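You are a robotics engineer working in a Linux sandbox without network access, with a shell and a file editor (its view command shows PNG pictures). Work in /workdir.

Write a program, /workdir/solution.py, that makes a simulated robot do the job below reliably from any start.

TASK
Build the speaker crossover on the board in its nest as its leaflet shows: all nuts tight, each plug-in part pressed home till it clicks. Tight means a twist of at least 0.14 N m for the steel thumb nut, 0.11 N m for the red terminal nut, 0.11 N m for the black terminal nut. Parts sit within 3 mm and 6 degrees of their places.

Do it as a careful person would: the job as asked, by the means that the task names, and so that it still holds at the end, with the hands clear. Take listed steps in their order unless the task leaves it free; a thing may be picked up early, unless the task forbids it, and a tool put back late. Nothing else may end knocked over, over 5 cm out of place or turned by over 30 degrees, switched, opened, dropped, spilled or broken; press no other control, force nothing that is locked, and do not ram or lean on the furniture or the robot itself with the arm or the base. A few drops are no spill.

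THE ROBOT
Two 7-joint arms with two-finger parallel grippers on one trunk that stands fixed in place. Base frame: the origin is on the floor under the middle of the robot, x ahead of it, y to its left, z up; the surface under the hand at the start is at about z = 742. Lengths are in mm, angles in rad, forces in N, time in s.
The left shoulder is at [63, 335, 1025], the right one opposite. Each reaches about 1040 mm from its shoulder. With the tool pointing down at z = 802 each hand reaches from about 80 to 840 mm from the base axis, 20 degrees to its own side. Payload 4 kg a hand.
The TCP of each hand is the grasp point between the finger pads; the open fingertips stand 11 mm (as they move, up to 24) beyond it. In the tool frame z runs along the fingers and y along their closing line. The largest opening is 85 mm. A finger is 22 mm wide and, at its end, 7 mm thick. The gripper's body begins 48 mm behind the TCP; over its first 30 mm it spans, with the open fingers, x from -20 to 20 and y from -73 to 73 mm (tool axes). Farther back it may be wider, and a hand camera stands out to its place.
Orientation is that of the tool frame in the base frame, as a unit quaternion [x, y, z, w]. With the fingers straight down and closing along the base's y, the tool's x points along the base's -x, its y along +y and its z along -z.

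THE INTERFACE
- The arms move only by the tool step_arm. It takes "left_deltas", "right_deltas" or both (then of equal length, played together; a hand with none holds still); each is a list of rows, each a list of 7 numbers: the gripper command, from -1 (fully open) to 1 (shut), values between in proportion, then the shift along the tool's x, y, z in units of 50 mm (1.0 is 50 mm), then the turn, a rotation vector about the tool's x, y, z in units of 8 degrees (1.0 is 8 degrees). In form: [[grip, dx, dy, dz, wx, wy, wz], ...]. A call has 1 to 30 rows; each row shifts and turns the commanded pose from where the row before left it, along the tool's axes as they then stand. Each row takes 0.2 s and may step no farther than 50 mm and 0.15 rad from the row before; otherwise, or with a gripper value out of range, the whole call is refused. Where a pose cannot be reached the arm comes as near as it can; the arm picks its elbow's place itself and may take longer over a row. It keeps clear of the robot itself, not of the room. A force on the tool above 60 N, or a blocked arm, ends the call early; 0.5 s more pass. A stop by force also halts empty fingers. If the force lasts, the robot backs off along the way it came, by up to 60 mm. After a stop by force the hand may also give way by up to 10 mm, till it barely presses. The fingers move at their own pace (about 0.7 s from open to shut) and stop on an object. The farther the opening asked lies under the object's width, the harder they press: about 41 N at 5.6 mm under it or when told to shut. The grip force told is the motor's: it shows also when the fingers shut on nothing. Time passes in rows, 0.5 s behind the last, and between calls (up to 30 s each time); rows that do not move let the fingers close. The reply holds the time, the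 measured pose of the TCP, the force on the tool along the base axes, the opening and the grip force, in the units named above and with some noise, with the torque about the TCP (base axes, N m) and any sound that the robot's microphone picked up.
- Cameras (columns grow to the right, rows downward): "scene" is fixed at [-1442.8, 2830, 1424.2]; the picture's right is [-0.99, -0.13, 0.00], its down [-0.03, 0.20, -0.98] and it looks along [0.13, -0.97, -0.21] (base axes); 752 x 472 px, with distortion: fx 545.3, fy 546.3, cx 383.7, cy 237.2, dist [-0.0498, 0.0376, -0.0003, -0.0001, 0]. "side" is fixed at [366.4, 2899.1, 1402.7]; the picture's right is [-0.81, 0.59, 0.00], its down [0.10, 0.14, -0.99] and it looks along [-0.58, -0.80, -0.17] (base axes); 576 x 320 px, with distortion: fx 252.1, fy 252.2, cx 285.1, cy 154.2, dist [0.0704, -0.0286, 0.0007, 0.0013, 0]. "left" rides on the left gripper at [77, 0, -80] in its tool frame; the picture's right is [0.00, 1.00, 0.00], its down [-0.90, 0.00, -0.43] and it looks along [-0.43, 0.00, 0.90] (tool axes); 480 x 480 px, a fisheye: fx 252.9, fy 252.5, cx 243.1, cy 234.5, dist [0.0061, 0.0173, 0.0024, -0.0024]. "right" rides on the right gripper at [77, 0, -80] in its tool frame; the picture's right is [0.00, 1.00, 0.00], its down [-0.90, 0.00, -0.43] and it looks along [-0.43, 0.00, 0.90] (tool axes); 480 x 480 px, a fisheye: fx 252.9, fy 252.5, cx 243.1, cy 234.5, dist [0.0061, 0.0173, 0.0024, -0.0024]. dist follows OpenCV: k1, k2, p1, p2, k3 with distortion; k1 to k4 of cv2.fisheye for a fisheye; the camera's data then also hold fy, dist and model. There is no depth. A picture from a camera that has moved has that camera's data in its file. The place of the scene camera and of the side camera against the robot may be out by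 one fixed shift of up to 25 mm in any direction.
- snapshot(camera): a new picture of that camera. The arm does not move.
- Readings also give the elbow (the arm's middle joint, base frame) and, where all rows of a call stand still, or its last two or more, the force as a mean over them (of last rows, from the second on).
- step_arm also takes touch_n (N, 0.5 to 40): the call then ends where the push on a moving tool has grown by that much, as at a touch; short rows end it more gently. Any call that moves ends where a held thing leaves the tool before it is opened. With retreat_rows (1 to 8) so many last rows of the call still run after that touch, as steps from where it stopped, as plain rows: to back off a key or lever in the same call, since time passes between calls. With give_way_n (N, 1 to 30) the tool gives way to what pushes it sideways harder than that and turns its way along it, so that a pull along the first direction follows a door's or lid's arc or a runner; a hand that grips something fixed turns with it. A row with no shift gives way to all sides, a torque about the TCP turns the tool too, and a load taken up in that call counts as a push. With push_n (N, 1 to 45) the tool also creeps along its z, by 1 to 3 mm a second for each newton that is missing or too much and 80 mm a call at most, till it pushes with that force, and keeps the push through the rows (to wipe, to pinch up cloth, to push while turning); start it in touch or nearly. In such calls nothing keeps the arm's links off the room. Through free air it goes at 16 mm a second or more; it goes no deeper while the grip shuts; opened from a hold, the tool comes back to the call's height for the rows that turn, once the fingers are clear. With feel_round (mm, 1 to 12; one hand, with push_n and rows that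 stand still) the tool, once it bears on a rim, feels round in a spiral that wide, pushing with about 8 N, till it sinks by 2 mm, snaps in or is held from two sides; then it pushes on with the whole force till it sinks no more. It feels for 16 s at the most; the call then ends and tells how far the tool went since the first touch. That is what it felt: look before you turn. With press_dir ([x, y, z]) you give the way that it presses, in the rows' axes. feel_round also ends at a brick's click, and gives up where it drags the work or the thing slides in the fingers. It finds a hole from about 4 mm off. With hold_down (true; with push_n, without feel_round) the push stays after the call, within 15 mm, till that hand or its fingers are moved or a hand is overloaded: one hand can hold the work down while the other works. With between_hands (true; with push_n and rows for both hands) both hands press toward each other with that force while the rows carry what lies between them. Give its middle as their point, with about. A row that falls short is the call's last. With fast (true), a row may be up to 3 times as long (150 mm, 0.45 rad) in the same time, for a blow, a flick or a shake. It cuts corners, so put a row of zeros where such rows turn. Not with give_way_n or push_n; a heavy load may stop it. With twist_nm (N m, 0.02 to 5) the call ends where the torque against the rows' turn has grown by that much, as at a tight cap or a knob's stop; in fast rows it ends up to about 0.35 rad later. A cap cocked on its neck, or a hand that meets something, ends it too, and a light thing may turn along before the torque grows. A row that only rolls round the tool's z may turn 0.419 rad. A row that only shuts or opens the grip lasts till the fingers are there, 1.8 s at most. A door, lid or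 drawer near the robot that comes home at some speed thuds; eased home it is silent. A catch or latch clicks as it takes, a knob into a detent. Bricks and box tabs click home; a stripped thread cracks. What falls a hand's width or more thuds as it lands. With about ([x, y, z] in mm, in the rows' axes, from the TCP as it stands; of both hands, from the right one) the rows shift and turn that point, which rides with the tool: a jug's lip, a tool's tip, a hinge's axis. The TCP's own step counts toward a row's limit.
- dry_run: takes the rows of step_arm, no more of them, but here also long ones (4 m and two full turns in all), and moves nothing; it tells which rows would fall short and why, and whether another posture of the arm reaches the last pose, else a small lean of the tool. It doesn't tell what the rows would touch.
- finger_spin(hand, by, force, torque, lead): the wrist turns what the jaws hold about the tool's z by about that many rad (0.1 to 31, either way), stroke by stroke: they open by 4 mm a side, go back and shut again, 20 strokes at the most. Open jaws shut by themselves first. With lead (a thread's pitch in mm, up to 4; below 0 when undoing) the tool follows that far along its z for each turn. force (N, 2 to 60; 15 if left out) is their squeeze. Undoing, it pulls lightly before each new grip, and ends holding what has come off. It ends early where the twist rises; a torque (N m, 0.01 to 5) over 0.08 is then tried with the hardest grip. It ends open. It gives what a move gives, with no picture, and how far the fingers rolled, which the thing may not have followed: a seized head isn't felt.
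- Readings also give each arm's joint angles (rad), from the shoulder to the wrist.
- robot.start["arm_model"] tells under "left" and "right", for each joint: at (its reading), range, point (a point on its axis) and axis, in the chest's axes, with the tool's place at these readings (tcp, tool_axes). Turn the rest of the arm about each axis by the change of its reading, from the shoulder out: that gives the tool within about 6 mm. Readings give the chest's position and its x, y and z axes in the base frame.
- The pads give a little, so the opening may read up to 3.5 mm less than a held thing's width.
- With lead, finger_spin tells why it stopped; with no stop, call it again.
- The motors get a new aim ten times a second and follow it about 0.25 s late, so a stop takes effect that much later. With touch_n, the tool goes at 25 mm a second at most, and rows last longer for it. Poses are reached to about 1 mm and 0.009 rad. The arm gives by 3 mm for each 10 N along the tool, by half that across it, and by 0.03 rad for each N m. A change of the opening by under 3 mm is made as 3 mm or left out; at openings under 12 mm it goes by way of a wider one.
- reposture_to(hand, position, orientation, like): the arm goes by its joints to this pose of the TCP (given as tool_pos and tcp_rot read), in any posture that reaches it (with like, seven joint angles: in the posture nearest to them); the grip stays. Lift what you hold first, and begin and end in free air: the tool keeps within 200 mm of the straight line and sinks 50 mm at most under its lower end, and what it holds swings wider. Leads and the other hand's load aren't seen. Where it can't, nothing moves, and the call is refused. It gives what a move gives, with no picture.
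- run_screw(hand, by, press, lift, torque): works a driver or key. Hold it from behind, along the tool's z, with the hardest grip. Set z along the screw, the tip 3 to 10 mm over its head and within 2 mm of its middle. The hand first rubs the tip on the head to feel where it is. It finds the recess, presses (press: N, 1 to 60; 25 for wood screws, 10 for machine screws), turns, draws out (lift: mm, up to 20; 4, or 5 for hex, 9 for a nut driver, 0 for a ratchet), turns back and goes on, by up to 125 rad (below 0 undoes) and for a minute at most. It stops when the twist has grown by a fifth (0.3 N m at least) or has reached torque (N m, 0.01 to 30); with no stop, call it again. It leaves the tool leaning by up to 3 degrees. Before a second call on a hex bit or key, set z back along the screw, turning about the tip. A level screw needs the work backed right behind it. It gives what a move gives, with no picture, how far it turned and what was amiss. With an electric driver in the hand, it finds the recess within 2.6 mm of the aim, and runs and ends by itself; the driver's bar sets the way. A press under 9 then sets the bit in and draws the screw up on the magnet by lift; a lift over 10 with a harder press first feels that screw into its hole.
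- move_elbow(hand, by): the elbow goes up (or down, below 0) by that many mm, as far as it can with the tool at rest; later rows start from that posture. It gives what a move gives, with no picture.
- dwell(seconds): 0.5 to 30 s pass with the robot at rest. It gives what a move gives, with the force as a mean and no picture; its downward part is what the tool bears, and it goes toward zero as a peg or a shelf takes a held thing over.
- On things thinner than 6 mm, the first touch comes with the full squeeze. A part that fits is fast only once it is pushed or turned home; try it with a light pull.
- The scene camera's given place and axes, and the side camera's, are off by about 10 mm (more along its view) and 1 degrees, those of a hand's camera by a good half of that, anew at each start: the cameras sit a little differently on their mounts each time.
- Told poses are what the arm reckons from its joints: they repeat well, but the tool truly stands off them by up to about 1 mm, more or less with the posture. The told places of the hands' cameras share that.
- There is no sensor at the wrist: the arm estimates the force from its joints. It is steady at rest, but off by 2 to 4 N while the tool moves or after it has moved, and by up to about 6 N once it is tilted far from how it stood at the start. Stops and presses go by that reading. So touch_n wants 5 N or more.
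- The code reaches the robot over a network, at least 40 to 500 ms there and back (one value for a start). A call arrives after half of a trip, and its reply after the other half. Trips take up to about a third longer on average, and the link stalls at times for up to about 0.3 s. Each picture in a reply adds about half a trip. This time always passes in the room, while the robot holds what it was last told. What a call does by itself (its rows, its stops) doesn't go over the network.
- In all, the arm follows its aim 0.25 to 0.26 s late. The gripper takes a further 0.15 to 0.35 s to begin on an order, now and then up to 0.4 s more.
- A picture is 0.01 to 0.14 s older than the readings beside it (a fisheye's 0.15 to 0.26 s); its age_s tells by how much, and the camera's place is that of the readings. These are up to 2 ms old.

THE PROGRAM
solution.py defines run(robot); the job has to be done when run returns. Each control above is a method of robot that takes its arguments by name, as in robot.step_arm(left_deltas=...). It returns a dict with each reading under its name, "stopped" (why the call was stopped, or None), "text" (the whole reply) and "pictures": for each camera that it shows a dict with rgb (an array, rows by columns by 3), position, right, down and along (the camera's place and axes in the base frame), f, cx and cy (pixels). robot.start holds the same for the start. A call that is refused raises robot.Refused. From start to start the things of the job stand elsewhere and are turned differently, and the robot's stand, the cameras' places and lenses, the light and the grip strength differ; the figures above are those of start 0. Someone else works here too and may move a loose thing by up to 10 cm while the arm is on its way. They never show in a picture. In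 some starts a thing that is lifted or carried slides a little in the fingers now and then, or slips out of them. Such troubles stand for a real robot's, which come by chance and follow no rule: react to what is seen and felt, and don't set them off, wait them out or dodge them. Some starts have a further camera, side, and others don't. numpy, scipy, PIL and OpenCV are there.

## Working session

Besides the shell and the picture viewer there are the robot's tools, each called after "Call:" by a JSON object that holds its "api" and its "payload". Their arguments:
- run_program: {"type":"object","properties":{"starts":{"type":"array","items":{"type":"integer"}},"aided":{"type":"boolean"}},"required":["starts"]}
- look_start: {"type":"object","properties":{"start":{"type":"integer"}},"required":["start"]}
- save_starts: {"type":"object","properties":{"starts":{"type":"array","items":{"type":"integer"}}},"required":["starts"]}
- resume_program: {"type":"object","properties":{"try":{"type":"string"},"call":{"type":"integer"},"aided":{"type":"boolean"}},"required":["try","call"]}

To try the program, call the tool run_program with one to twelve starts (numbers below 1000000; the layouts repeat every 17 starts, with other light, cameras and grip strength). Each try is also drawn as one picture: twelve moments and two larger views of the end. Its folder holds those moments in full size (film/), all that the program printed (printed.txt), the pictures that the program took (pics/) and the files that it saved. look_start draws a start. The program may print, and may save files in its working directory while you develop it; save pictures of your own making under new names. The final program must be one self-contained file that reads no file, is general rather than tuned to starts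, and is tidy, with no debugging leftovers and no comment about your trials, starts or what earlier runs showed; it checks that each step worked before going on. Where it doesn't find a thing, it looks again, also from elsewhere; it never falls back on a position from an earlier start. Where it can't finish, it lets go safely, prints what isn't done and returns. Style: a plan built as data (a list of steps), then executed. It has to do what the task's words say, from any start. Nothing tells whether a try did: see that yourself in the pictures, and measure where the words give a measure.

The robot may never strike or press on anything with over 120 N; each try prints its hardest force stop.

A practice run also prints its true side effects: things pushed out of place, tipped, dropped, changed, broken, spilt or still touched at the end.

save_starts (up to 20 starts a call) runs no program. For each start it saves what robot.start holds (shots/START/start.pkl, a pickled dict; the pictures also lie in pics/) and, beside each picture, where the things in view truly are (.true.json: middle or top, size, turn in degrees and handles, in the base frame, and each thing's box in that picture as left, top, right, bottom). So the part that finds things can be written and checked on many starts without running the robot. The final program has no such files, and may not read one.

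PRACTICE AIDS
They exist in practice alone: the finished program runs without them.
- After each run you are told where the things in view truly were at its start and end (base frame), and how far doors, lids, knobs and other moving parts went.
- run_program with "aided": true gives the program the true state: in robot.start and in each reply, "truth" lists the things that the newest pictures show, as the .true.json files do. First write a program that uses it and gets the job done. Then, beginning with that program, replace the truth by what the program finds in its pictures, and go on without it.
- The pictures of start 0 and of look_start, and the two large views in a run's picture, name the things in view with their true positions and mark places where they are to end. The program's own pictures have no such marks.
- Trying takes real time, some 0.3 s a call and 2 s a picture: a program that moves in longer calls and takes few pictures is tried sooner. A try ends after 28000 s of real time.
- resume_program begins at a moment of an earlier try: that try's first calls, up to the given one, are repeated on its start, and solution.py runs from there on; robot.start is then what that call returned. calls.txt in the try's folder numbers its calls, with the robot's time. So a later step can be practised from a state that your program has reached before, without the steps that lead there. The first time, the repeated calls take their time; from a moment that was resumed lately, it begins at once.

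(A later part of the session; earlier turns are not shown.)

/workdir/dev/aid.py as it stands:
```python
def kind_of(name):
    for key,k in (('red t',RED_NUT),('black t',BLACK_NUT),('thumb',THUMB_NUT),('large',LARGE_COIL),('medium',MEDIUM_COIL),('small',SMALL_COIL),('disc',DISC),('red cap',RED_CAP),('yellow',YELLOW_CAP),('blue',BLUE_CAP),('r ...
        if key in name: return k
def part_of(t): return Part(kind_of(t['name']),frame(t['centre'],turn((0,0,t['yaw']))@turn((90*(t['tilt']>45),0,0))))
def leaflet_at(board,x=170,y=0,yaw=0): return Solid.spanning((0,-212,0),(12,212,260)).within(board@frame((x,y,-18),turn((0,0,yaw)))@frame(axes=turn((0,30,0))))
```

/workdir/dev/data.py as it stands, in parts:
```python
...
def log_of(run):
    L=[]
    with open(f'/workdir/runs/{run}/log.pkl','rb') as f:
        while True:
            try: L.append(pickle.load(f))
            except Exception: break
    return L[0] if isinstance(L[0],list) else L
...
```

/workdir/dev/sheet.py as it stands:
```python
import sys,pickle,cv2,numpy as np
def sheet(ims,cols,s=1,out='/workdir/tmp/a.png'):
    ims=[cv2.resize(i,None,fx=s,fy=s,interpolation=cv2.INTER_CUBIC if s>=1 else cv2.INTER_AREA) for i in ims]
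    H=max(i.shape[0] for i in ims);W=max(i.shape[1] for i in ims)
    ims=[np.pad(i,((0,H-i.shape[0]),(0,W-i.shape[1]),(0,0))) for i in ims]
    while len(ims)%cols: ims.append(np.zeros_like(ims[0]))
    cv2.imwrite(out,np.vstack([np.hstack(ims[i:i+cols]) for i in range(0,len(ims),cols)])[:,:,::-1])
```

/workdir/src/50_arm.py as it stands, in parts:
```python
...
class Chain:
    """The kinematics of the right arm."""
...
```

```bash
cd /workdir; cat src/70_job.py; cat dev/hooks.py dev/x_full.py dev/build.sh dev/tr.sh
```

```text
# ------------------------------------------------------------------ doing the job

# Where the hand goes to look for the board: the TCP in the base frame.
LOOKOUTS = [(560, -450, 980), (480, -300, 1020), (480, -600, 1020), (620, -450, 1050)]
# Pictures to take: the point looked at in the board's frame, and the hand's yaw, tilt and distance.
BOARD_TOUR = [((0, 0), yaw, tilt, 115) for yaw, tilt in
              ((0, -25), (90, 20), (90, -20), (270, 20), (270, -20), (180, 20), (180, -5))]
BENCH_TOUR = [((x, y), 180, 8, 185) for x, ys in ((160, (270, -20, -290)), (-30, (-290, -20, 270)), (-200, (270, -20, -290)))
              for y in ys]
BENCH_CORNERS = np.array([(-375, -463), (400, 420)])
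# A part that has found its stud or socket sinks by itself to less than this above its seat.
CAUGHT = {"slide": 2.5, "screw": 8.0, "plug": 3.5}
TWIST_TO_SPARE = 0.07
ATTEMPTS = 8


class Lost(Trouble):
    """A loose part is not where it was seen."""


class Builder:
    """Carries out the steps of the plan and checks each of them."""

    def __init__(self, robot):
        self.arm = Arm(robot)
        self.bench = None
        self.planner = None
        self.hold = None
        self.clue = None

    # ---- getting about

    def must(self, worked):
        """Gives up the attempt if a move was stopped or the held part is gone."""
        if self.hold and self.arm.opening < self.hold.width - 4:
            kind, self.hold, self.clue = self.hold.kind, None, self.arm.tool[:3, 3]
            raise Trouble(f"the {kind.name} slipped out")
        if not worked:
            raise Trouble(f"the arm did not get there ({self.arm.stopped})")

    def rise(self):
        """Takes the hand straight up to where it is clear of the parts."""
        hover = self.bench.hover_over(self.arm.tool)
        if self.arm.height_over(hover) < -2:
            self.must(self.arm.slide(hover, 15))

    def travel(self, joints):
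        load = self.hold and self.hold.solid
        for stop in [*self.planner.route(self.arm.joints, joints, self.arm.opening, self.bench.obstacles(), load), joints]:
            self.must(self.arm.swing(stop))

    # ---- looking

    def tour(self, stops):
        """Takes a picture at each stop that the hand can get to."""
        self.arm.jaws(FULL_OPENING)
        views = []
        for point, yaw, tilt, distance in stops:
            if visit := self.planner.vantage(apply(self.bench.board, (*point, 0)), yaw, tilt, distance, FULL_OPENING):
                self.travel(visit.joints)
                views.append(self.arm.look())
        return views

    def find_board(self):
        for place in LOOKOUTS:
            self.must(self.arm.slide(frame(place, hand_axes(0, -10)), 40))
            if (board := spot_board(self.arm.look())) is not None:
                return board
        raise Trouble("the board is not to be seen")

    def get_ready(self):
        """Finds the board, the leaflet and the parts."""
        self.arm.park_other_arm()
        self.bench = Bench(self.find_board())
        self.planner = Planner(self.arm.chain, self.bench)
        close, wide = self.tour(BOARD_TOUR), self.tour(BENCH_TOUR)
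        self.bench.board, self.arm.mount_error, support = calibrate(close, wide, self.bench.board)
        note('board', self.bench.board[:3, 3], heading(self.bench.board[:, 0]), support)  #dev
        if support < 0.6:
            raise Trouble("the board is not as the leaflet shows it")
        self.bench.leaflet = find_leaflet(wide, self.bench.board)
        self.bench.loose = find_parts(wide, self.bench.unaccounted(), self.bench, *BENCH_CORNERS, any_stance=False)
        for part in self.bench.loose: note('found', part)  #dev

    def search(self, kind):
        """Looks for a part: round the place where it was last, then all over the bench from two sides."""
        tours = []
        if self.clue is not None:
            middle = apply(inverse(self.bench.board), self.clue)[:2]
            point = np.clip(middle, (-200, -320), (170, 280))
            tours.append(([(point, yaw, 8, 150) for yaw in (180, 90)], np.clip([middle - 170, middle + 170], *BENCH_CORNERS)))
        tours += [([(point, yaw + side, tilt, distance) for point, yaw, tilt, distance in BENCH_TOUR], BENCH_CORNERS)
                  for side in (0, 90)]
        for stops, corners in tours:
            found = find_parts(self.tour(stops), self.bench.unaccounted(), self.bench, *corners, any_stance=True)
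            for part in found: note('found', part, truth=part)  #dev
            self.bench.loose += found
            if any(part.kind is kind for part in found):
                return
        raise Trouble(f"the {kind.name} is not to be found")

    def see_again(self, part, reaches):
        """Updates a loose part's frame from a new picture; False if the picture doesn't show it there."""
        view = self.arm.look()
        others = [other.solid for other in self.bench.loose if other is not part] + [NEST.within(self.bench.board)]
        seen, support = fit_resting([view], part, self.bench, others, reaches)
        note('see', seen, round(support, 2), six_between(part.frame, seen.frame), truth=seen)  #dev
        if support > 0.45:
            part.frame = seen.frame
        return support > 0.45

    def see_board(self, view, step, screen):
        """The shift of the board round a step's place, as this picture shows it past the step's part."""
        board = self.bench.board
        outline = board_outline(view, board, [solid.grown(1) for solid in [*self.bench.mounted(), screen]], self.bench.done)
        outline = outline.only(np.hypot(*(outline.points[:, :2] - (step.x, step.y)).T) < 110)
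        place = board @ frame((step.x, step.y, 0))

        def shift(six):
            return place @ nudge(six) @ inverse(place)

        change, support = fit_outlines([view], [outline], lambda view, six: inverse(view.camera) @ shift(six) @ board,
                                       (1, 1, 0.5, 0, 0, 0.3), (4, 2, 2))
        note('local', change, round(support, 2), len(outline.points))  #dev
        return shift(change * (support > 0.5))

    def see_hold(self, view):
        """Checks in a picture that the held part has not slid in the fingers."""
        hold = self.hold
        across = np.cross((0, 1, 0), unit((hold.frame - CAMERA_MOUNT)[:3, 3]))

        def seen(view, change):
            return inverse(view.camera) @ view.tool @ moved(hold.frame, np.r_[change[0] * across + (0, change[1], 0), 0, change[2], 0])

        outline = part_outline(view, Part(hold.kind, view.tool @ hold.frame))
        (slide, aside, pitch), support = fit_outlines([view], [outline], seen, (3, 0.5, 3), (6, 3, 2))
        note('hold', slide, aside, pitch, support, truth=Part(hold.kind, view.tool @ hold.frame))  #dev
        if support < 0.4 or abs(slide) > 1.6 or abs(pitch) > 6:
            raise Trouble(f"the {hold.kind.name} has slid in the fingers")
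        hold.frame[1, 3] = aside

    def see_mounted(self, view, step):
        """The height of a step's part over its seat; None if the picture doesn't show it at its place."""
        home = self.bench.place_of(step, step.seat)
        home = self.see_board(view, step, Part(step.kind, home).solid) @ home
        fits = [fit_part([view], Part(step.kind, lifted(home, height)), [NEST.within(self.bench.board)],
                         (0.4, 0.4, 2, 1, 1, 1), (3, 2)) for height in np.arange(0, CAUGHT[step.action] + 1, 3)]
        part, support = max(fits, key=lambda fit: fit[1])
        note('mounted', six_between(home, part.frame), support, colour_misfit([view], part, self.bench), truth=part)  #dev
        return part.frame[2, 3] - home[2, 3] if support > 0.45 else None

    # ---- handling loose parts

    def take(self, part, move, sure):
        """Grasps a part and lifts it; False if it is too far from where the move expects it."""
        arm, planned = self.arm, part.frame
        arm.jaws(move.hold.opening)
        self.travel(move.take.joints)

        def grasp_now():
            twist = 0 if part.kind.round and abs(planned[2, 2]) > 0.9 else heading((part.frame @ inverse(planned))[:, 0])
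            return frame(part.frame[:3, 3], turn((0, 0, twist))) @ frame(-planned[:3, 3]) @ move.take.tool

        if not self.see_again(part, (7, 4, 2)) and not sure:
            raise Lost
        if abs(six_between(move.take.tool, grasp_now())).max() > 5:
            return False
        self.must(arm.slide(lifted(grasp_now(), 45), 20))
        if not arm.slide(lifted(grasp_now(), 7), 5, touch_n=12) or not (self.see_again(part, (7, 4, 2)) or sure):
            raise Lost
        arm.slide(grasp_now(), 2, touch_n=8)
        arm.jaws(0)
        if abs(arm.opening - move.hold.width + 0.3) > 1.3:
            arm.jaws(move.hold.opening)
            raise Lost
        self.hold = hold_after(part.kind, part.frame, arm.tool, move.hold.width, move.hold.opening)
        self.bench.loose.remove(part)
        self.rise()
        return True

    def release(self, opening):
        self.must(True)
        self.hold = None
        self.arm.jaws(opening)

    def put(self, visit, lying):
        """Sets the held part down so that it lies like this."""
        tool = frame(lying[:3, 3] - visit.tool[:3, :3] @ self.hold.frame[:3, 3], visit.tool[:3, :3])
        self.travel(visit.joints)
        self.must(self.arm.slide(lifted(tool, 22), 20))
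        self.arm.lower(tool)
        part = Part(self.hold.kind, self.arm.tool @ self.hold.frame)
        self.release(self.hold.opening)
        self.bench.loose.append(part)
        self.see_again(part, (7, 4, 2))
        self.rise()
        return part

    def fetch(self, kind):
        """Gets a part of the kind into the hand, upright; by way of a free spot if need be."""
        part, sure = None, False
        for _ in range(12):
            if not any(one.kind is kind for one in self.bench.loose):
                self.search(kind)
                sure = True
            part = part or next(one for one in self.bench.loose if one.kind is kind)
            if not (move := self.planner.next_move(part)):
                raise Trouble(f"the {kind.name} is out of reach")
            note('move', part, move.hold.width, move.take.joints, move.put and move.put.joints)  #dev
            try:
                if self.take(part, move, sure):
                    if not move.put:
                        return
                    part, sure = self.put(move.put, move.put.tool @ move.hold.frame), False
            except Lost:
                note('lost')  #dev
                self.bench.loose.remove(part)
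                self.clue, part = part.frame[:3, 3], None
                self.rise()
        raise Trouble(f"the {kind.name} could not be taken")

    def free_hand(self):
        """Backs off, and sets down what the hand still holds."""
        self.rise()
        if self.hold:
            axes = squared((self.arm.tool @ self.hold.frame)[:3, :3], UP)
            if not (visit := self.planner.setting_down(self.hold, axes)):
                raise Trouble(f"there is no room to put the {self.hold.kind.name} down")
            self.put(visit, visit.tool @ self.hold.frame)

    # ---- mounting parts

    def reach_over(self, part, depth, opening):
        """The tool's frame, upright at its present yaw, with the fingertips so deep below a part's top."""
        height = part.kind.half[2] - depth + fingertip(opening)
        return lifted(frame(part.frame[:3, 3], squared(self.arm.tool[:3, :3], UP)), height)

    def grip_on(self, part, height):
        """Brings the open jaws round a part that stands so high over its seat."""
        kind = part.kind
        self.must(self.arm.slide(lifted(self.reach_over(part, kind.grip_depth, kind.size[1]), height), 4, touch_n=10))

    def set_on(self, step, visit):
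        """Brings the held part onto its stud or into its socket; returns it as it is to be, and its height over that."""
        arm, planned = self.arm, visit.tool @ self.hold.frame
        self.travel(visit.joints)
        arm.clicked = False
        for _ in range(2):
            self.must(arm.slide(lifted(visit.tool, step.entry - step.seat + 15), 15))
            view = arm.look()
            self.see_hold(view)
            home = Part(step.kind, self.see_board(view, step, self.hold.solid.within(view.tool)) @ planned)
            tool = home.frame @ inverse(self.hold.frame)
            tool = moved(tool, self.offset)  #dev
            for height in (8, 4, 2):
                self.must(arm.slide(lifted(tool, step.entry - step.seat + height), 2, touch_n=10))
            note('lined up', six_between(tool, arm.tool))  #dev
            if arm.lower(tool) > CAUGHT[step.action]:
                note('MISSED', six_between(tool, arm.tool))  #dev
                self.must(True)
                arm.press([10], feel_round=2.5)
            note('set on', six_between(tool, arm.tool))  #dev
            self.must(True)
            if arm.height_over(tool) < CAUGHT[step.action]:
                return home, arm.height_over(tool)
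        raise Trouble(f"the {step.kind.name} does not go on")

    def slide(self, step, home, height):
        """Pushes a coil or disc down its stud, if it has not gone down by itself."""
        if not self.hold:
            self.arm.jaws(0)
            self.arm.press([12])
        return True

    def screw(self, step, home, height):
        """Spins a nut down until, twice running, the twist rises to more than it has to be."""
        arm, tight = self.arm, 0
        for _ in range(8):
            self.release(step.kind.size[1] + LETTING_GO)
            self.grip_on(home, max(0, height))
            tight = tight + 1 if arm.spin(1 if tight else 16, step.twist + TWIST_TO_SPARE) else 0
            note('spun', arm.tool[:3, 3] - self.reach_over(home, step.kind.grip_depth, step.kind.size[1])[:3, 3], tight)  #dev
            if tight == 2 or arm.opening < step.kind.size[1] - 4:
                break
            height -= THREAD_PITCH * arm.reply["fingers rolled"] / (2 * np.pi)
        return tight == 2

    def plug(self, step, home, height):
        """Presses a part home till it clicks: in the grip, or else harder with the shut fingers on its top."""
        arm = self.arm
        if self.hold:
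            arm.press([18, 30])
        if arm.clicked and self.hold:
            return True
        self.release(step.kind.size[1] + LETTING_GO)
        top = self.reach_over(home, 0, 0)
        self.must(arm.slide(lifted(top, 12), 8))
        arm.jaws(0)
        arm.lower(top)
        note('on top', arm.height_over(top))  #dev
        arm.press([35, 45, 45])
        note('pressed', arm.clicked, arm.height_over(top))  #dev
        self.must(arm.slide(lifted(top, 8), 4))
        return arm.clicked

    def do(self, step):
        """Carries out a step and checks it; after a mishap it takes the step up where it stands."""
        arm, kind, height = self.arm, step.kind, None
        for _ in range(ATTEMPTS):
            try:
                self.free_hand()
                if height is None:
                    self.fetch(kind)
                    if not (visit := self.planner.mounting(step, self.hold)):
                        raise Trouble(f"there is no room for the hand at the {kind.name}'s place")
                    home, height = self.set_on(step, visit)
                else:
                    arm.jaws(kind.size[1] + LETTING_GO)
                    self.travel(visit.joints)
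                    self.grip_on(home, max(0, height))
                felt_home = getattr(self, step.action)(step, home, height)
                self.release(kind.size[1] + LETTING_GO)
                self.must(arm.slide(self.reach_over(home, -15, kind.size[1]), 8))
                height, self.clue = self.see_mounted(arm.look(), step), home.frame[:3, 3]
                if felt_home and height is not None and height < 2:
                    self.bench.done.append(step)
                    return
                raise Trouble(f"the {kind.name} is not home")
            except Trouble as trouble:
                note('TROUBLE', trouble)  #dev
                reason = trouble
        raise reason

    def finish(self):
        """Leaves the hand empty and open, well over the bench."""
        if self.planner:
            self.free_hand()
            self.arm.jaws(FULL_OPENING)
            self.travel(self.planner.hub_for(self.arm.joints))

    offset = np.zeros(6)  #dev


def run(robot):
    robot = record(robot)  #dev
    builder, to_do = Builder(robot), list(PLAN)
    try:
        builder.get_ready()
        while to_do:
            note('STEP', len(PLAN) - len(to_do), to_do[0].kind.name)  #dev
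            builder.do(to_do[0])
            to_do.pop(0)
    except (Trouble, robot.Refused) as trouble:
        print(f"Stopped: {trouble}")
    for _ in range(3):
        try:
            builder.finish()
            break
        except (Trouble, robot.Refused) as trouble:
            print(f"While letting go: {trouble}")
    print("Not done: " + ", ".join(f"{step.action} {step.kind.name}" for step in to_do) if to_do else "All parts are on.")
    robot.save()  #dev
import sys,os; sys.path.insert(0,'/workdir/dev')
from rec import Rec
np.set_printoptions(precision=2,suppress=True,linewidth=200)
exec(open('/workdir/dev/aid.py').read())
REC=None
Part.__repr__=lambda p: f"<{p.kind.name} {p.frame[:3,3].round(1)} top={p.frame[:3,2].round(2)} x={heading(p.frame[:,0]):.0f} {np.array(getattr(p,'stats',[]))}>"
def note(*a,truth=None):
    if REC is None: return
    if truth is not None:
        T=[part_of(t) for t in REC.log[-1][2].get('truth',[]) if kind_of(t['name']) is truth.kind]
        if T:
            r=min(T,key=lambda r:np.linalg.norm(r.frame[:3,3]-truth.frame[:3,3])); a=(*a,'ERR',(truth.frame[:3,3]-r.frame[:3,3]).round(1))
    REC.note(*[round(float(x),2) if isinstance(x,(float,np.floating)) else x for x in a])
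def record(robot):
    global REC
    import atexit
    REC=Rec(robot); return REC
_run=run
def run(robot):
    try: _run(robot)
    except Exception:
        import traceback; note(traceback.format_exc()); print('CRASH',traceback.format_exc()[-300:]); REC.save()
#!/bin/bash
# build.sh [tail.py]: dev/sol.py = src + hooks; solution.py = that + an experiment's tail.  build.sh final: src without #dev lines
cd /workdir; cat src/*.py dev/hooks.py > dev/sol.py
if [ "$1" = final ]; then cat src/*.py | grep -v '#dev$' > solution.py; else cat dev/sol.py $1 > solution.py; fi; python3 -m py_compile solution.py
#!/bin/bash
# tr.sh run [from] [to]: compact trace
grep -v "snapshot$" /workdir/runs/$1/trace.txt | grep -v "step_arm {'n': 2} " | sed -n "${2:-1},${3:-999}p" | sed "s/step_arm //; s/reposture_to {}/REPOST/; s/stopped in row/row/; s/ (right hand)//; s/the force on the tool changed by as much as was asked.*now l\?/TOUCH/; s/too=//; s/con=/F/; s/'//g; s/, /,/g" | cut -c1-${4:-170}
```

```bash
cd /workdir; head -30 runs/012_start522/trace.txt | cut -c1-200; for s in 522 523 524 525 526 527 528 529 530 531 532 533; do echo "== $s"; grep -n -E "TROUBLE|MISSED|lost|refused|leant|crack|thud|Traceback" runs/012_start$s/trace.txt | cut -c1-190; done
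```

```text
#1 t4.0 step_arm {'left_deltas': 14} too=[407.8, -510.5, 1096.1] con=[0.3, 0.3, -1.1] wid=85.2 gri=0.1  
#2 t5.9 step_arm {'n': 6} too=[560.4, -449.7, 979.9] con=[0.5, 0.0, 0.5] wid=85.2 gri=0.0  
#3 t7.0 step_arm {'n': 2} too=[559.6, -450.2, 980.6] con=[0.9, 0.0, 0.0] wid=85.2 gri=0.0  
#4 snapshot
#5 t8.8 step_arm {'n': 1} too=[559.6, -450.2, 980.5] con=[0.9, -0.2, 0.2] wid=85.2 gri=0.0  
#6 t11.6 reposture_to {} too=[555.3, -485.8, 880.6] con=[0.0, 1.4, -1.2] wid=85.2 gri=0.0  
#7 t12.8 step_arm {'n': 2} too=[555.7, -485.7, 881.1] con=[0.1, 1.3, -1.0] wid=85.2 gri=0.1  
#8 snapshot
#9 t18.0 reposture_to {} too=[568.6, -408.8, 854.6] con=[-1.2, 0.3, -1.5] wid=85.2 gri=0.1  
#10 t19.1 step_arm {'n': 2} too=[568.8, -409.3, 854.6] con=[-1.7, 0.1, -1.6] wid=85.2 gri=0.0  
#11 snapshot
#12 t23.0 reposture_to {} too=[568.0, -487.8, 880.9] con=[0.6, 0.2, -1.7] wid=85.2 gri=0.0  
#13 t24.2 step_arm {'n': 2} too=[568.2, -487.8, 881.2] con=[0.6, 0.3, -1.3] wid=85.2 gri=0.0  
#14 snapshot
#15 t34.7 reposture_to {} too=[568.9, -563.0, 854.1] con=[1.3, 0.3, -1.9] wid=85.2 gri=0.1  
#16 t35.8 step_arm {'n': 2} too=[569.0, -563.0, 854.3] con=[1.3, 0.4, -1.7] wid=85.2 gri=0.1  
#17 snapshot
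#18 t39.5 reposture_to {} too=[568.5, -484.3, 881.9] con=[-1.4, -0.7, 0.0] wid=85.2 gri=0.0  
#19 t40.7 step_arm {'n': 2} too=[568.5, -484.4, 881.5] con=[-1.4, -0.7, 0.0] wid=85.2 gri=0.1  
#20 snapshot
#21 t45.9 reposture_to {} too=[491.6, -485.6, 855.0] con=[-0.6, 0.3, -1.5] wid=85.2 gri=0.0  
#22 t47.0 step_arm {'n': 2} too=[491.6, -485.6, 854.7] con=[-0.5, 0.2, -1.3] wid=85.2 gri=0.0  
#23 snapshot
#24 t51.2 reposture_to {} too=[539.3, -486.0, 878.1] con=[0.4, 1.4, -0.5] wid=85.2 gri=0.1  
#25 t52.3 step_arm {'n': 2} too=[539.1, -485.8, 878.1] con=[0.3, 1.3, -0.4] wid=85.2 gri=0.1  
#26 snapshot
#27 t53.6 step_arm {'n': 1} too=[539.1, -485.8, 878.0] con=[0.4, 1.4, -0.5] wid=85.2 gri=0.0  
#28 t56.1 reposture_to {} too=[662.8, -215.8, 937.7] con=[-0.1, 1.2, -0.8] wid=85.2 gri=0.1  
#29 t57.2 step_arm {'n': 2} too=[662.8, -216.1, 937.7] con=[0.0, 1.1, -0.7] wid=85.2 gri=0.1  
#30 snapshot
== 522
== 523
862:#651 t2058.3 reposture_to {} too=[320.9, -612.0, 833.5] con=[1.6, -0.5, 0.5] wid=32.0 gri=51.9 stopped (right hand): the arm was blocked (upper arm on something outside); the commanded p
863:   TROUBLE the arm did not get there (stopped (right hand): the arm was blocked (upper arm on something outside); the commanded pose is now the measured one)
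890:#674 t2097.8 reposture_to {} too=[327.2, -599.8, 830.9] con=[-0.5, -0.5, -1.3] wid=32.0 gri=51.8 stopped (right hand): the arm was blocked (upper arm on something outside); the commanded
891:   TROUBLE the arm did not get there (stopped (right hand): the arm was blocked (upper arm on something outside); the commanded pose is now the measured one)
892:#675 t2099.2 step_arm {'n': 3} too=[330.1, -596.7, 861.2] con=[1.7, -0.1, 0.4] wid=32.0 gri=51.9  {'the right upper arm leant on something, up to 46 N': '', 'hardest press of base, trunk
893:#676 t2100.2 step_arm {'n': 1} too=[328.6, -599.0, 862.1] con=[0.0, 0.4, -0.9] wid=32.0 gri=51.7  {'the right upper arm leant on something, up to 41 N': '', 'hardest press of base, trunk
894:#677 t2103.6 reposture_to {} too=[534.4, -451.5, 960.0] con=[0.4, -1.0, -0.4] wid=32.0 gri=51.6  {'the right upper arm leant on something, up to 42 N': '', 'hardest press of base, trunk 
920:#699 t2141.2 reposture_to {} too=[331.6, -577.7, 826.0] con=[0.3, 0.9, -0.3] wid=32.0 gri=52.0 stopped (right hand): the arm was blocked (upper arm on something outside); the commanded p
921:   TROUBLE the arm did not get there (stopped (right hand): the arm was blocked (upper arm on something outside); the commanded pose is now the measured one)
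949:#723 t2186.9 reposture_to {} too=[438.7, -606.0, 855.1] con=[-0.4, -2.5, -0.4] wid=32.0 gri=51.5  {'the right upper arm leant on something, up to 19 N': '', 'hardest press of base, trunk
1199:#919 t2576.8 reposture_to {} too=[326.7, -642.7, 831.9] con=[-0.6, 0.8, -1.2] wid=24.0 gri=52.5 stopped (right hand): the arm was blocked (upper arm on something outside); the commanded
1200:   TROUBLE the arm did not get there (stopped (right hand): the arm was blocked (upper arm on something outside); the commanded pose is now the measured one)
1201:#920 t2578.2 step_arm {'n': 3} too=[328.7, -641.2, 861.2] con=[0.4, 0.8, -1.7] wid=24.0 gri=52.2  {'the right upper arm leant on something, up to 36 N': '', 'hardest press of base, trun
1202:#921 t2581.7 reposture_to {} too=[534.7, -451.2, 960.7] con=[-0.3, -0.8, -1.4] wid=24.0 gri=51.8  {'the right upper arm leant on something, up to 27 N': '', 'hardest press of base, trun
1273:   TROUBLE the green LOW plug is not home
1310:#1006 t2742.0 reposture_to {} too=[380.6, -853.5, 860.8] con=[0.1, 0.1, 0.0] wid=20.0 gri=52.1 stopped (right hand): the arm was blocked (upper arm on something outside); the commanded 
1311:   TROUBLE the arm did not get there (stopped (right hand): the arm was blocked (upper arm on something outside); the commanded pose is now the measured one)
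1312:#1007 t2743.0 step_arm {'n': 1} too=[380.6, -852.5, 862.5] con=[-1.1, -1.2, -0.8] wid=20.0 gri=51.9  {'the right upper arm leant on something, up to 11 N': '', 'hardest press of base, t
1313:#1008 t2746.6 reposture_to {} too=[534.2, -451.5, 959.5] con=[0.6, 1.2, -1.3] wid=20.0 gri=51.7  {'the right upper arm leant on something, up to 11 N': '', 'hardest press of base, trunk
1483:   refused 2 [-0.24  0.57  0.01  2.06  1.2   0.67  0.85] [-0.15  0.92  0.    1.48  0.79  1.36 -2.49]
== 524
192:   lost
277:   TROUBLE the small coil is out of reach
278:   TROUBLE the small coil is out of reach
279:   TROUBLE the small coil is out of reach
280:   TROUBLE the small coil is out of reach
281:   TROUBLE the small coil is out of reach
282:   TROUBLE the small coil is out of reach
283:   TROUBLE the small coil is out of reach
284:   TROUBLE the small coil is out of reach
== 525
894:   TROUBLE the orange HIGH plug slipped out
1003:   refused 2 [-0.28  0.39  0.    1.66  0.    1.09 -0.74] [0.07 0.8  0.45 2.39 2.13 0.74 2.95]
1005:   refused 1 [-0.1   0.6   0.22  2.03  1.07  0.91  1.09] [0.07 0.8  0.45 2.39 2.13 0.74 2.95]
== 526
91:   TROUBLE the black terminal nut slipped out
127:   MISSED [  0.62   0.34 -10.89  -0.23   0.22  -0.31]
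143:   MISSED [  0.84  -0.04 -10.57   0.11  -0.    -0.  ]
157:   TROUBLE the black terminal nut is not home
222:   TROUBLE the black terminal nut is not to be found
286:   TROUBLE the black terminal nut is not to be found
350:   TROUBLE the black terminal nut is not to be found
414:   TROUBLE the black terminal nut is not to be found
478:   TROUBLE the black terminal nut is not to be found
542:   TROUBLE the black terminal nut is not to be found
== 527
676:   TROUBLE the blue capacitor slipped out
859:   refused 2 [-0.3   0.46  0.01  2.35  1.75  0.53  0.52] [-0.45  1.22  0.    0.76  0.46  1.95 -2.59]
861:#640 t1922.9 reposture_to {} too=[410.2, -731.4, 890.7] con=[-0.3, -0.1, -0.8] wid=0.0 gri=41.3 stopped (right hand): the held thing left the tool; the commanded pose is now the measured
862:   TROUBLE the orange HIGH plug slipped out
863:#641 t1924.7 step_arm {'n': 1} too=[410.4, -731.1, 890.6] con=[-0.6, 0.1, -0.7] wid=85.3 gri=0.0  {'heard': 'thud'}
926:   TROUBLE the orange HIGH plug is not to be found
990:   TROUBLE the orange HIGH plug is not to be found
1054:   TROUBLE the orange HIGH plug is not to be found
1118:   TROUBLE the orange HIGH plug is not to be found
1182:   TROUBLE the orange HIGH plug is not to be found
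1246:   TROUBLE the orange HIGH plug is not to be found
1310:   TROUBLE the orange HIGH plug is not to be found
== 528
145:#106 t362.1 reposture_to {} too=[347.4, -731.1, 864.5] con=[-0.8, -0.6, -1.1] wid=0.0 gri=34.0 stopped (right hand): the held thing left the tool; the commanded pose is now the measured 
146:   TROUBLE the red terminal nut slipped out
317:   TROUBLE the small coil slipped out
481:   lost
678:   MISSED [ 0.09  0.52 -8.53  0.11 -0.23  0.13]
694:   MISSED [ 0.23  0.47 -8.53  0.23  0.11  0.13]
1173:#893 t2388.1 reposture_to {} too=[402.5, -794.7, 849.8] con=[-1.3, -1.8, 1.3] wid=20.0 gri=41.9 stopped (right hand): the arm was blocked; the commanded pose is now the measured one {'t
1174:   TROUBLE the arm did not get there (stopped (right hand): the arm was blocked; the commanded pose is now the measured one)
1175:#894 t2389.1 step_arm {'n': 1} too=[401.0, -794.4, 853.6] con=[-2.0, -0.6, -0.2] wid=20.0 gri=42.0 stopped in row 1 (right hand): the arm was blocked; the commanded pose is now the meas
1176:   TROUBLE the arm did not get there (stopped in row 1 (right hand): the arm was blocked; the commanded pose is now the measured one)
1177:#895 t2390.1 step_arm {'n': 1} too=[401.1, -793.7, 862.3] con=[-2.2, -1.7, -0.2] wid=20.0 gri=41.9  {'the right forearm leant on something, up to 5 N': ''}
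== 529
289:#212 t732.7 reposture_to {} too=[413.2, -649.5, 865.3] con=[-1.3, 0.9, -0.3] wid=0.0 gri=39.9 stopped (right hand): the held thing left the tool; the commanded pose is now the measured o
290:   TROUBLE the small coil slipped out
621:   refused 2 [-0.36  0.74 -0.02  1.56  0.81  0.63  1.64] [-0.85  1.04 -0.9   2.45  2.08  1.7  -2.84]
839:#626 t2001.6 reposture_to {} too=[403.2, -642.2, 854.0] con=[-3.2, -2.7, 0.6] wid=0.0 gri=38.0 stopped (right hand): the held thing left the tool; the commanded pose is now the measured 
840:   TROUBLE the red capacitor slipped out
900:#672 t2093.5 reposture_to {} too=[321.3, -682.7, 865.0] con=[-1.0, 1.6, -0.3] wid=0.0 gri=41.1 stopped (right hand): the held thing left the tool; the commanded pose is now the measured 
901:   TROUBLE the orange HIGH plug slipped out
982:   TROUBLE the orange HIGH plug is not home
1005:   TROUBLE the orange HIGH plug is not home
1028:   TROUBLE the orange HIGH plug is not home
1052:   TROUBLE the orange HIGH plug is not home
1078:   TROUBLE the orange HIGH plug is not home
1102:   TROUBLE the orange HIGH plug is not home
1125:   TROUBLE the orange HIGH plug is not home
== 530
846:   refused 2 [-0.23  1.24  0.01  0.52  0.65  1.52  1.33] [-0.45  1.21  0.    0.78  0.47  1.94 -2.59]
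945:   MISSED [-0.36 -0.09 -3.56 -0.24 -0.18 -0.15]
1085:#816 t2298.8 reposture_to {} too=[263.5, -625.8, 842.5] con=[-0.7, -1.6, 0.1] wid=18.0 gri=41.8 stopped (right hand): the arm was blocked (upper arm on something outside); the commanded
1086:   TROUBLE the arm did not get there (stopped (right hand): the arm was blocked (upper arm on something outside); the commanded pose is now the measured one)
1087:#817 t2300.0 step_arm {'n': 2} too=[267.3, -624.0, 861.4] con=[-1.0, -0.8, 0.4] wid=18.0 gri=41.3  {'the right upper arm leant on something, up to 41 N': '', 'hardest press of base, tru
1088:#818 t2300.9 step_arm {'n': 1} too=[266.4, -624.0, 861.8] con=[-1.1, -0.9, 0.5] wid=18.0 gri=41.3  {'the right upper arm leant on something, up to 63 N': '', 'hardest press of base, tru
1089:#819 t2301.9 step_arm {'n': 1} too=[267.0, -621.5, 862.7] con=[-0.8, -1.2, 0.7] wid=18.0 gri=41.8 stopped in row 1 (right hand): the arm was blocked (upper arm on something outside); th
1090:   TROUBLE the arm did not get there (stopped in row 1 (right hand): the arm was blocked (upper arm on something outside); the commanded pose is now the measured one)
1091:#820 t2306.1 reposture_to {} too=[488.0, -400.0, 960.2] con=[-0.3, -1.9, -0.7] wid=18.0 gri=41.3  {'the right upper arm leant on something, up to 28 N': '', 'hardest press of base, trun
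1236:   MISSED [ 0.36  0.01 -3.59  0.32 -0.13 -0.05]
== 531
723:   refused 2 [-0.85  1.02  0.03  0.94 -0.1   1.73 -0.13] [0.1  0.79 0.45 2.42 2.13 0.74 2.93]
725:   refused 1 [-0.38  0.9   0.23  1.68  1.02  1.24  1.4 ] [0.1  0.79 0.45 2.42 2.13 0.74 2.93]
787:   refused 2 [-1.02  0.59  0.46  1.97 -1.23  0.8  -1.04] [-0.61  1.22  0.    0.85  0.6   1.9  -2.52]
1261:   TROUBLE the white resistor has slid in the fingers
== 532
669:   refused 2 [ 0.3   1.1  -0.02  0.84  0.22  1.83  0.3 ] [-0.6   0.71 -0.45  2.45 -2.44  0.68 -2.89]
671:   refused 1 [-0.14  0.9  -0.22  1.65 -1.12  1.26 -1.29] [-0.6   0.71 -0.45  2.45 -2.44  0.68 -2.89]
820:#615 t1814.4 reposture_to {} too=[217.5, -635.0, 852.4] con=[0.3, 2.3, -1.1] wid=32.0 gri=45.1 stopped (right hand): the arm was blocked; the commanded pose is now the measured one {'the
821:   TROUBLE the arm did not get there (stopped (right hand): the arm was blocked; the commanded pose is now the measured one)
1004:#760 t2062.8 reposture_to {} too=[440.5, -648.9, 863.6] con=[2.5, 0.7, -0.9] wid=0.0 gri=35.7 stopped (right hand): the held thing left the tool; the commanded pose is now the measured 
1005:   TROUBLE the orange HIGH plug slipped out
1084:   TROUBLE the orange HIGH plug is not home
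1121:   refused 2 [-0.48  1.23  0.04  0.54  0.49  1.78  0.93] [-1.09  0.87  0.45  1.75 -1.19  1.42  2.67]
== 533
356:   lost
820:   refused 2 [-0.14  0.37  0.02  2.41  1.55  0.44  0.73] [-0.38  1.21  0.    0.87  0.59  1.9  -2.54]
1101:   TROUBLE the green LOW plug is not home
```

```bash
cd /workdir; cat dev/rec.py dev/data.py; cat runs/012_start523/printed.txt | tail -20 | cut -c1-400; ls runs/012_start523 runs/012_start523/film; ls runs/012_start523/pics | wc -l; du -sh runs; df -h . | tail -1
```

```text
import pickle, time
class Rec:
    "records every call and reply of the robot"
    def __init__(s,robot):
        s.robot=robot; s.start=robot.start; s.Refused=robot.Refused; s.log=[('start',{},{k:v for k,v in robot.start.items() if k!='pictures'})]; s.f=open('trace.txt','w'); s.g=open('log.pkl','wb'); pickle.dump(s.log[0],s.g)
    def __getattr__(s,name):
        def call(**kw):
            r=getattr(s.robot,name)(**kw); s.log.append((name,kw,{**r,'pictures':{c:{a:b for a,b in p.items() if a!='rgb'} for c,p in r.get('pictures',{}).items()}})); n=len(s.log)-1; pickle.dump(s.log[-1],s.g); s.g.flush()
            k={a.replace('right_deltas','n'):(len(b) if a.endswith('deltas') else b) for a,b in kw.items() if a not in ('hand','like','orientation','position')}
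            rd=' '.join(f"{a[6:9]}={r[a]}" for a in ('right_tool_pos','right_contact_force','right_width','right_grip_force') if a in r)
            ex={a:b for a,b in r.items() if not a.startswith(('left_','right_','chest','right joints allow','left joints allow','stopped in')) and a not in('text','truth','pictures','time','stopped','taken','head pan, tilt','stops so far')}
            if name!='snapshot': s.f.write(f"#{n} t{r.get('time','')} {name} {k} {rd} {(r['stopped'] or '')[:110]} {ex or ''}\n")
            else: s.f.write(f"#{n} snapshot\n")
            s.f.flush(); return r
        return call
    def note(s,*a): s.f.write('   '+' '.join(str(x) for x in a)+'\n'); s.f.flush()
    def save(s): s.g.flush()
import sys;sys.path.insert(0,'/workdir/dev')
from sol import *; import sol, pickle,time,glob,json
from sheet import sheet
np.set_printoptions(precision=2,suppress=True,linewidth=170)
def log_of(run):
    L=[]
    with open(f'/workdir/runs/{run}/log.pkl','rb') as f:
        while True:
            try: L.append(pickle.load(f))
            except Exception: break
    return L[0] if isinstance(L[0],list) else L
def views_of(run,me=np.eye(4),only=None):
    V=[];w=85; pics=iter(sorted(glob.glob(f'/workdir/runs/{run}/pics/*_right.png'),key=lambda p:int(p.split('/')[-1].split('_')[0]))[1:])
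    for n,(name,kw,r) in enumerate(log_of(run)):
        w=r.get('right_width',w)
        if name=='snapshot':
            f=next(pics,None); p=r['pictures']['right']
            if only is not None and n not in only and len(V)>=17: continue
            if 'rgb' not in p: p['rgb']=cv2.imread(f)[:,:,::-1]
            v=View(p,w,me); v.n=n; v.truth=r.get('truth'); V.append(v)
    return V
def load(run,only=None):
    V=views_of(run,only=only); b,m,s=calibrate(V[1:8],V[8:17],spot_board(V[0]))
    for v in V: v.calibrate(m)
    return {v.n:v for v in V},b
exec(open('/workdir/dev/aid.py').read())
def truth(i):
    seen={}
    for f in glob.glob(f'/workdir/shots/{i%17}/pics/*.true.json'):
        for t in json.load(open(f))['things']: seen[(t['name'],tuple(t['centre']))]=t
    return list(seen.values())
def u8(a): return np.clip(a,0,255).astype(np.uint8)
All parts are on.
runs/012_start523:
calls.txt
film
film.png
log.pkl
pics
printed.txt
solution.py
trace.txt

runs/012_start523/film:
00_0s.png
01_53s.png
02_91s.png
03_173s.png
04_392s.png
05_717s.png
06_989s.png
07_1524s.png
08_1830s.png
09_2254s.png
10_2632s.png
11_3081s.png
348
1.8G	runs
/dev/vda        252G  3.9G   78G   5% /
```

```bash
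cd /workdir; sed -n '845,866p;888,896p' runs/012_start523/trace.txt | grep -v "snapshot$" | cut -c1-420
```

```text
   see <yellow capacitor [ 439.5 -625.1  749.3] top=[ 0.35 -0.94 -0.  ] x=20 []> 0.95 [-0.34 -0.21  0.02 -0.13 -0.15  0.19] ERR [-0.5 -0.1  0.3]
#639 t2030.2 step_arm {'n': 7} too=[439.0, -624.2, 864.5] con=[1.0, -1.4, -1.3] wid=48.8 gri=0.0  
   move <yellow capacitor [ 439.5 -625.1  749.3] top=[ 0.35 -0.94 -0.  ] x=20 []> 32 [-0.82  1.08  0.    0.88 -0.24  1.8  -0.37] [-0.79  0.91 -0.9   2.35  1.94  1.47 -2.73]
#640 t2031.4 step_arm {'n': 1} too=[439.1, -624.3, 864.0] con=[1.4, -1.4, -1.2] wid=48.8 gri=0.2  
#641 t2040.9 reposture_to {} too=[443.8, -637.2, 859.5] con=[1.2, 0.2, -1.2] wid=48.8 gri=0.2  
#642 t2042.1 step_arm {'n': 2} too=[443.8, -637.1, 859.4] con=[1.4, 0.3, -1.2] wid=48.8 gri=0.1  
   see <yellow capacitor [ 439.5 -625.3  749.3] top=[ 0.36 -0.93 -0.  ] x=21 []> 0.95 [-0.12 -0.04  0.2  -0.    0.46  0.  ] ERR [-0.5 -0.3  0.3]
#644 t2044.0 step_arm {'n': 3} too=[443.8, -636.8, 813.1] con=[1.9, 0.3, -0.6] wid=48.8 gri=0.0  
#645 t2046.4 step_arm {'n': 8, 'touch_n': 12} too=[443.7, -637.6, 774.9] con=[0.7, 0.7, -0.7] wid=48.8 gri=0.1  
#646 t2047.6 step_arm {'n': 2} too=[443.8, -637.7, 775.2] con=[0.7, 0.8, -0.8] wid=48.8 gri=0.0  
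   see <yellow capacitor [ 438.9 -624.2  749.3] top=[ 0.35 -0.94 -0.  ] x=21 []> 1.0 [-0.17  0.01 -1.26 -0.   -0.42  0.  ] ERR [-1.1  0.8  0.3]
#648 t2049.6 step_arm {'n': 4, 'touch_n': 8} too=[443.3, -635.4, 767.3] con=[0.1, 0.3, -0.9] wid=48.8 gri=0.1  
#649 t2051.2 step_arm {'n': 1} too=[443.3, -635.4, 767.5] con=[-0.1, -0.2, -0.4] wid=32.0 gri=51.5  
#650 t2053.4 step_arm {'n': 7} too=[443.0, -635.4, 859.6] con=[-0.2, 0.1, -1.2] wid=32.0 gri=51.7  
#651 t2058.3 reposture_to {} too=[320.9, -612.0, 833.5] con=[1.6, -0.5, 0.5] wid=32.0 gri=51.9 stopped (right hand): the arm was blocked (upper arm on something outside); the commanded pose is now the meas {'the right upper arm leant on something, up to 23 N': '', 'stopped (right hand)': 'the arm was blocked (upper arm on something outside); the commanded pose is now the measured one'}
   TROUBLE the arm did not get there (stopped (right hand): the arm was blocked (upper arm on something outside); the commanded pose is now the measured one)
#652 t2059.5 step_arm {'n': 2} too=[320.9, -611.8, 862.5] con=[1.5, -1.1, -2.2] wid=32.0 gri=51.7  
#653 t2062.8 reposture_to {} too=[534.9, -451.7, 959.5] con=[-0.1, 0.7, -1.0] wid=32.0 gri=52.0  
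#654 t2063.9 reposture_to {} too=[534.4, -452.0, 960.3] con=[1.9, -1.1, -1.6] wid=32.0 gri=52.0  
#672 t2091.6 step_arm {'n': 1} too=[442.4, -637.6, 768.2] con=[1.8, 0.3, 0.7] wid=32.0 gri=52.2  
#673 t2093.8 step_arm {'n': 7} too=[442.7, -637.8, 859.9] con=[1.1, 0.1, -0.5] wid=32.0 gri=51.9  
#674 t2097.8 reposture_to {} too=[327.2, -599.8, 830.9] con=[-0.5, -0.5, -1.3] wid=32.0 gri=51.8 stopped (right hand): the arm was blocked (upper arm on something outside); the commanded pose is now the meas {'the right upper arm leant on something, up to 27 N': '', 'stopped (right hand)': 'the arm was blocked (upper arm on something outside); the commanded pose is now the measured one'}
   TROUBLE the arm did not get there (stopped (right hand): the arm was blocked (upper arm on something outside); the commanded pose is now the measured one)
#675 t2099.2 step_arm {'n': 3} too=[330.1, -596.7, 861.2] con=[1.7, -0.1, 0.4] wid=32.0 gri=51.9  {'the right upper arm leant on something, up to 46 N': '', 'hardest press of base, trunk or arm so far': '40 N'}
#676 t2100.2 step_arm {'n': 1} too=[328.6, -599.0, 862.1] con=[0.0, 0.4, -0.9] wid=32.0 gri=51.7  {'the right upper arm leant on something, up to 41 N': '', 'hardest press of base, trunk or arm so far': '41 N'}
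#677 t2103.6 reposture_to {} too=[534.4, -451.5, 960.0] con=[0.4, -1.0, -0.4] wid=32.0 gri=51.6  {'the right upper arm leant on something, up to 42 N': '', 'hardest press of base, trunk or arm so far': '42 N'}
#678 t2105.0 reposture_to {} too=[534.1, -451.9, 959.8] con=[0.1, -0.7, -0.5] wid=32.0 gri=51.8  {'hardest press of base, trunk or arm so far': '42 N'}
#679 t2107.5 reposture_to {} too=[441.6, -637.3, 859.2] con=[0.8, -0.1, 0.4] wid=32.0 gri=51.7  {'hardest press of base, trunk or arm so far': '42 N'}
```

```bash
cd /workdir; cat > tmp/blk.py <<'E'
import sys; sys.path.insert(0,'/workdir/dev')
from data import *
for s in range(522,534):
    L=log_of(f'012_start{s}'); ch=Chain(L[0][2])
    b=[l for l in open(f'runs/012_start{s}/trace.txt') if l.startswith('   board')][0]
    print('==',s,b.strip())
    prev=None
    for n,(name,kw,r) in enumerate(L):
        if 'right_joint angles' not in r: continue
        q=np.array(r['right_joint angles'])
        ex=[k for k in r if 'leant' in k]
        if 'blocked' in (r.get('stopped') or '') or (ex and name=='reposture_to' and not prevex):
            print(n,name,ex,'\n   from',prev,'\n   like',np.array(kw.get('like',[])),'\n   got ',q,'elbow',r['right_elbow'],'tool',r['right_tool_pos'], 'goal',np.array(kw.get('position',[])))
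        prev=q; prevex=ex
E
python3 tmp/blk.py
```

```text
== 522 board [ 569.77 -484.48  759.67] 0.03 0.93
== 523 board [ 619.89 -484.71  760.33] 0.01 0.94
651 reposture_to ['the right upper arm leant on something, up to 23 N'] 
   from [-0.81  1.08  0.02  0.89 -0.26  1.8  -0.36] 
   like [-0.79  0.91 -0.9   2.35  1.94  1.47 -2.73] 
   got  [-1.14  0.72 -0.31  1.67  0.04  1.11 -0.5 ] elbow [171.0, -584.1, 1340.9] tool [320.9, -612.0, 833.5] goal [ 433.34 -607.14  855.11]
674 reposture_to ['the right upper arm leant on something, up to 27 N'] 
   from [-0.85  1.06  0.01  0.94 -0.3   1.75 -0.44] 
   like [-0.74  0.92 -0.9   2.25  1.81  1.51 -2.75] 
   got  [-1.19  0.72 -0.39  1.72  0.05  1.06 -0.64] elbow [157.9, -588.1, 1343.1] tool [327.2, -599.8, 830.9] goal [ 435.63 -606.45  855.11]
699 reposture_to ['the right upper arm leant on something, up to 56 N'] 
   from [-0.88  1.03  0.03  1.01 -0.36  1.69 -0.49] 
   like [-0.7   0.94 -0.9   2.16  1.71  1.55 -2.76] 
   got  [-1.12  0.68 -0.33  1.81 -0.02  0.96 -0.68] elbow [167.8, -568.0, 1355.2] tool [331.6, -577.7, 826.0] goal [ 437.76 -606.09  855.11]
723 reposture_to ['the right upper arm leant on something, up to 19 N'] 
   from [-0.9   1.    0.02  1.06 -0.38  1.65 -0.52] 
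   like [-0.41  0.77 -0.45  2.11  1.55  1.2  -2.77] 
   got  [-0.38  0.76 -0.41  2.11  1.54  1.17 -2.77] elbow [326.0, -441.9, 1332.0] tool [438.7, -606.0, 855.1] goal [ 439.16 -605.98  855.11]
919 reposture_to ['the right upper arm leant on something, up to 19 N'] 
   from [-1.    0.97  0.04  1.06 -0.33  1.6  -0.51] 
   like [-0.81  1.04 -0.9   2.16  1.79  1.71 -2.82] 
   got  [-1.18  0.74 -0.23  1.63 -0.09  1.09 -0.62] elbow [163.0, -592.0, 1337.9] tool [326.7, -642.7, 831.9] goal [ 400.22 -664.08  853.08]
1006 reposture_to ['the right upper arm leant on something, up to 16 N'] 
   from [-0.93  0.68 -0.38  1.88  1.57  0.6   1.14] 
   like [-0.55  1.23  0.    0.72  0.5   1.95 -2.54] 
   got  [-1.27  0.96 -0.58  1.07  0.49  1.25  0.29] elbow [156.0, -659.2, 1269.0] tool [380.6, -853.5, 860.8] goal [ 403.19 -703.46  855.1 ]
== 524 board [ 570.8  -434.67  760.23] 0.0 0.92
== 525 board [ 570.18 -485.5   760.09] -0.03 0.95
== 526 board [ 569.81 -435.45  760.69] -0.01 0.95
== 527 board [ 571.03 -434.49  759.94] 0.08 0.9
== 528 board [ 570.68 -434.97  760.12] -0.02 0.93
893 reposture_to ['the right forearm leant on something, up to 33 N'] 
   from [-0.23  0.91  0.07  1.52  1.54  0.57 -2.16] 
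   like [-0.78  1.12  0.    0.79  0.22  1.86  0.34] 
   got  [-1.01  1.03 -0.27  0.87  0.26  1.52  0.06] elbow [246.1, -639.0, 1242.1] tool [402.5, -794.7, 849.8] goal [ 369.76 -723.55  859.02]
894 step_arm ['the right forearm leant on something, up to 27 N'] 
   from [-1.01  1.03 -0.27  0.87  0.26  1.52  0.06] 
   like [] 
   got  [-1.01  1.03 -0.27  0.87  0.26  1.53  0.06] elbow [244.9, -638.0, 1244.1] tool [401.0, -794.4, 853.6] goal []
== 529 board [ 570.8  -435.66  760.18] -0.04 0.93
== 530 board [ 570.79 -434.55  760.67] -0.02 0.95
816 reposture_to ['the right upper arm leant on something, up to 23 N'] 
   from [-0.94  0.93  0.02  1.16 -0.31  1.54 -0.5 ] 
   like [-0.85  1.04 -0.9   2.47  2.1   1.71 -2.84] 
   got  [-1.41  0.59 -0.48  1.91  0.17  0.88 -0.78] elbow [91.0, -558.9, 1375.9] tool [263.5, -625.8, 842.5] goal [ 402.49 -633.11  853.43]
819 step_arm ['the right upper arm leant on something, up to 67 N'] 
   from [-1.42  0.55 -0.5   1.89  0.14  0.94 -0.76] 
   like [] 
   got  [-1.41  0.55 -0.49  1.89  0.14  0.94 -0.76] elbow [88.9, -547.0, 1383.8] tool [267.0, -621.5, 862.7] goal []
== 531 board [ 568.8  -433.21  761.25] 0.09 0.93
== 532 board [ 569.43 -484.45  759.81] -0.0 0.96
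615 reposture_to ['the right upper arm leant on something, up to 128 N'] 
   from [-0.93  0.98  0.02  1.11 -0.17  1.7  -0.21] 
   like [-1.06  0.9  -0.9   2.45  2.15  1.43 -2.68] 
   got  [-1.38  0.61 -0.38  1.82  0.17  1.06 -0.29] elbow [98.9, -565.0, 1371.1] tool [217.5, -635.0, 852.4] goal [ 382.78 -666.92  854.61]
== 533 board [ 570.87 -435.15  761.1 ] 0.0 0.93
```

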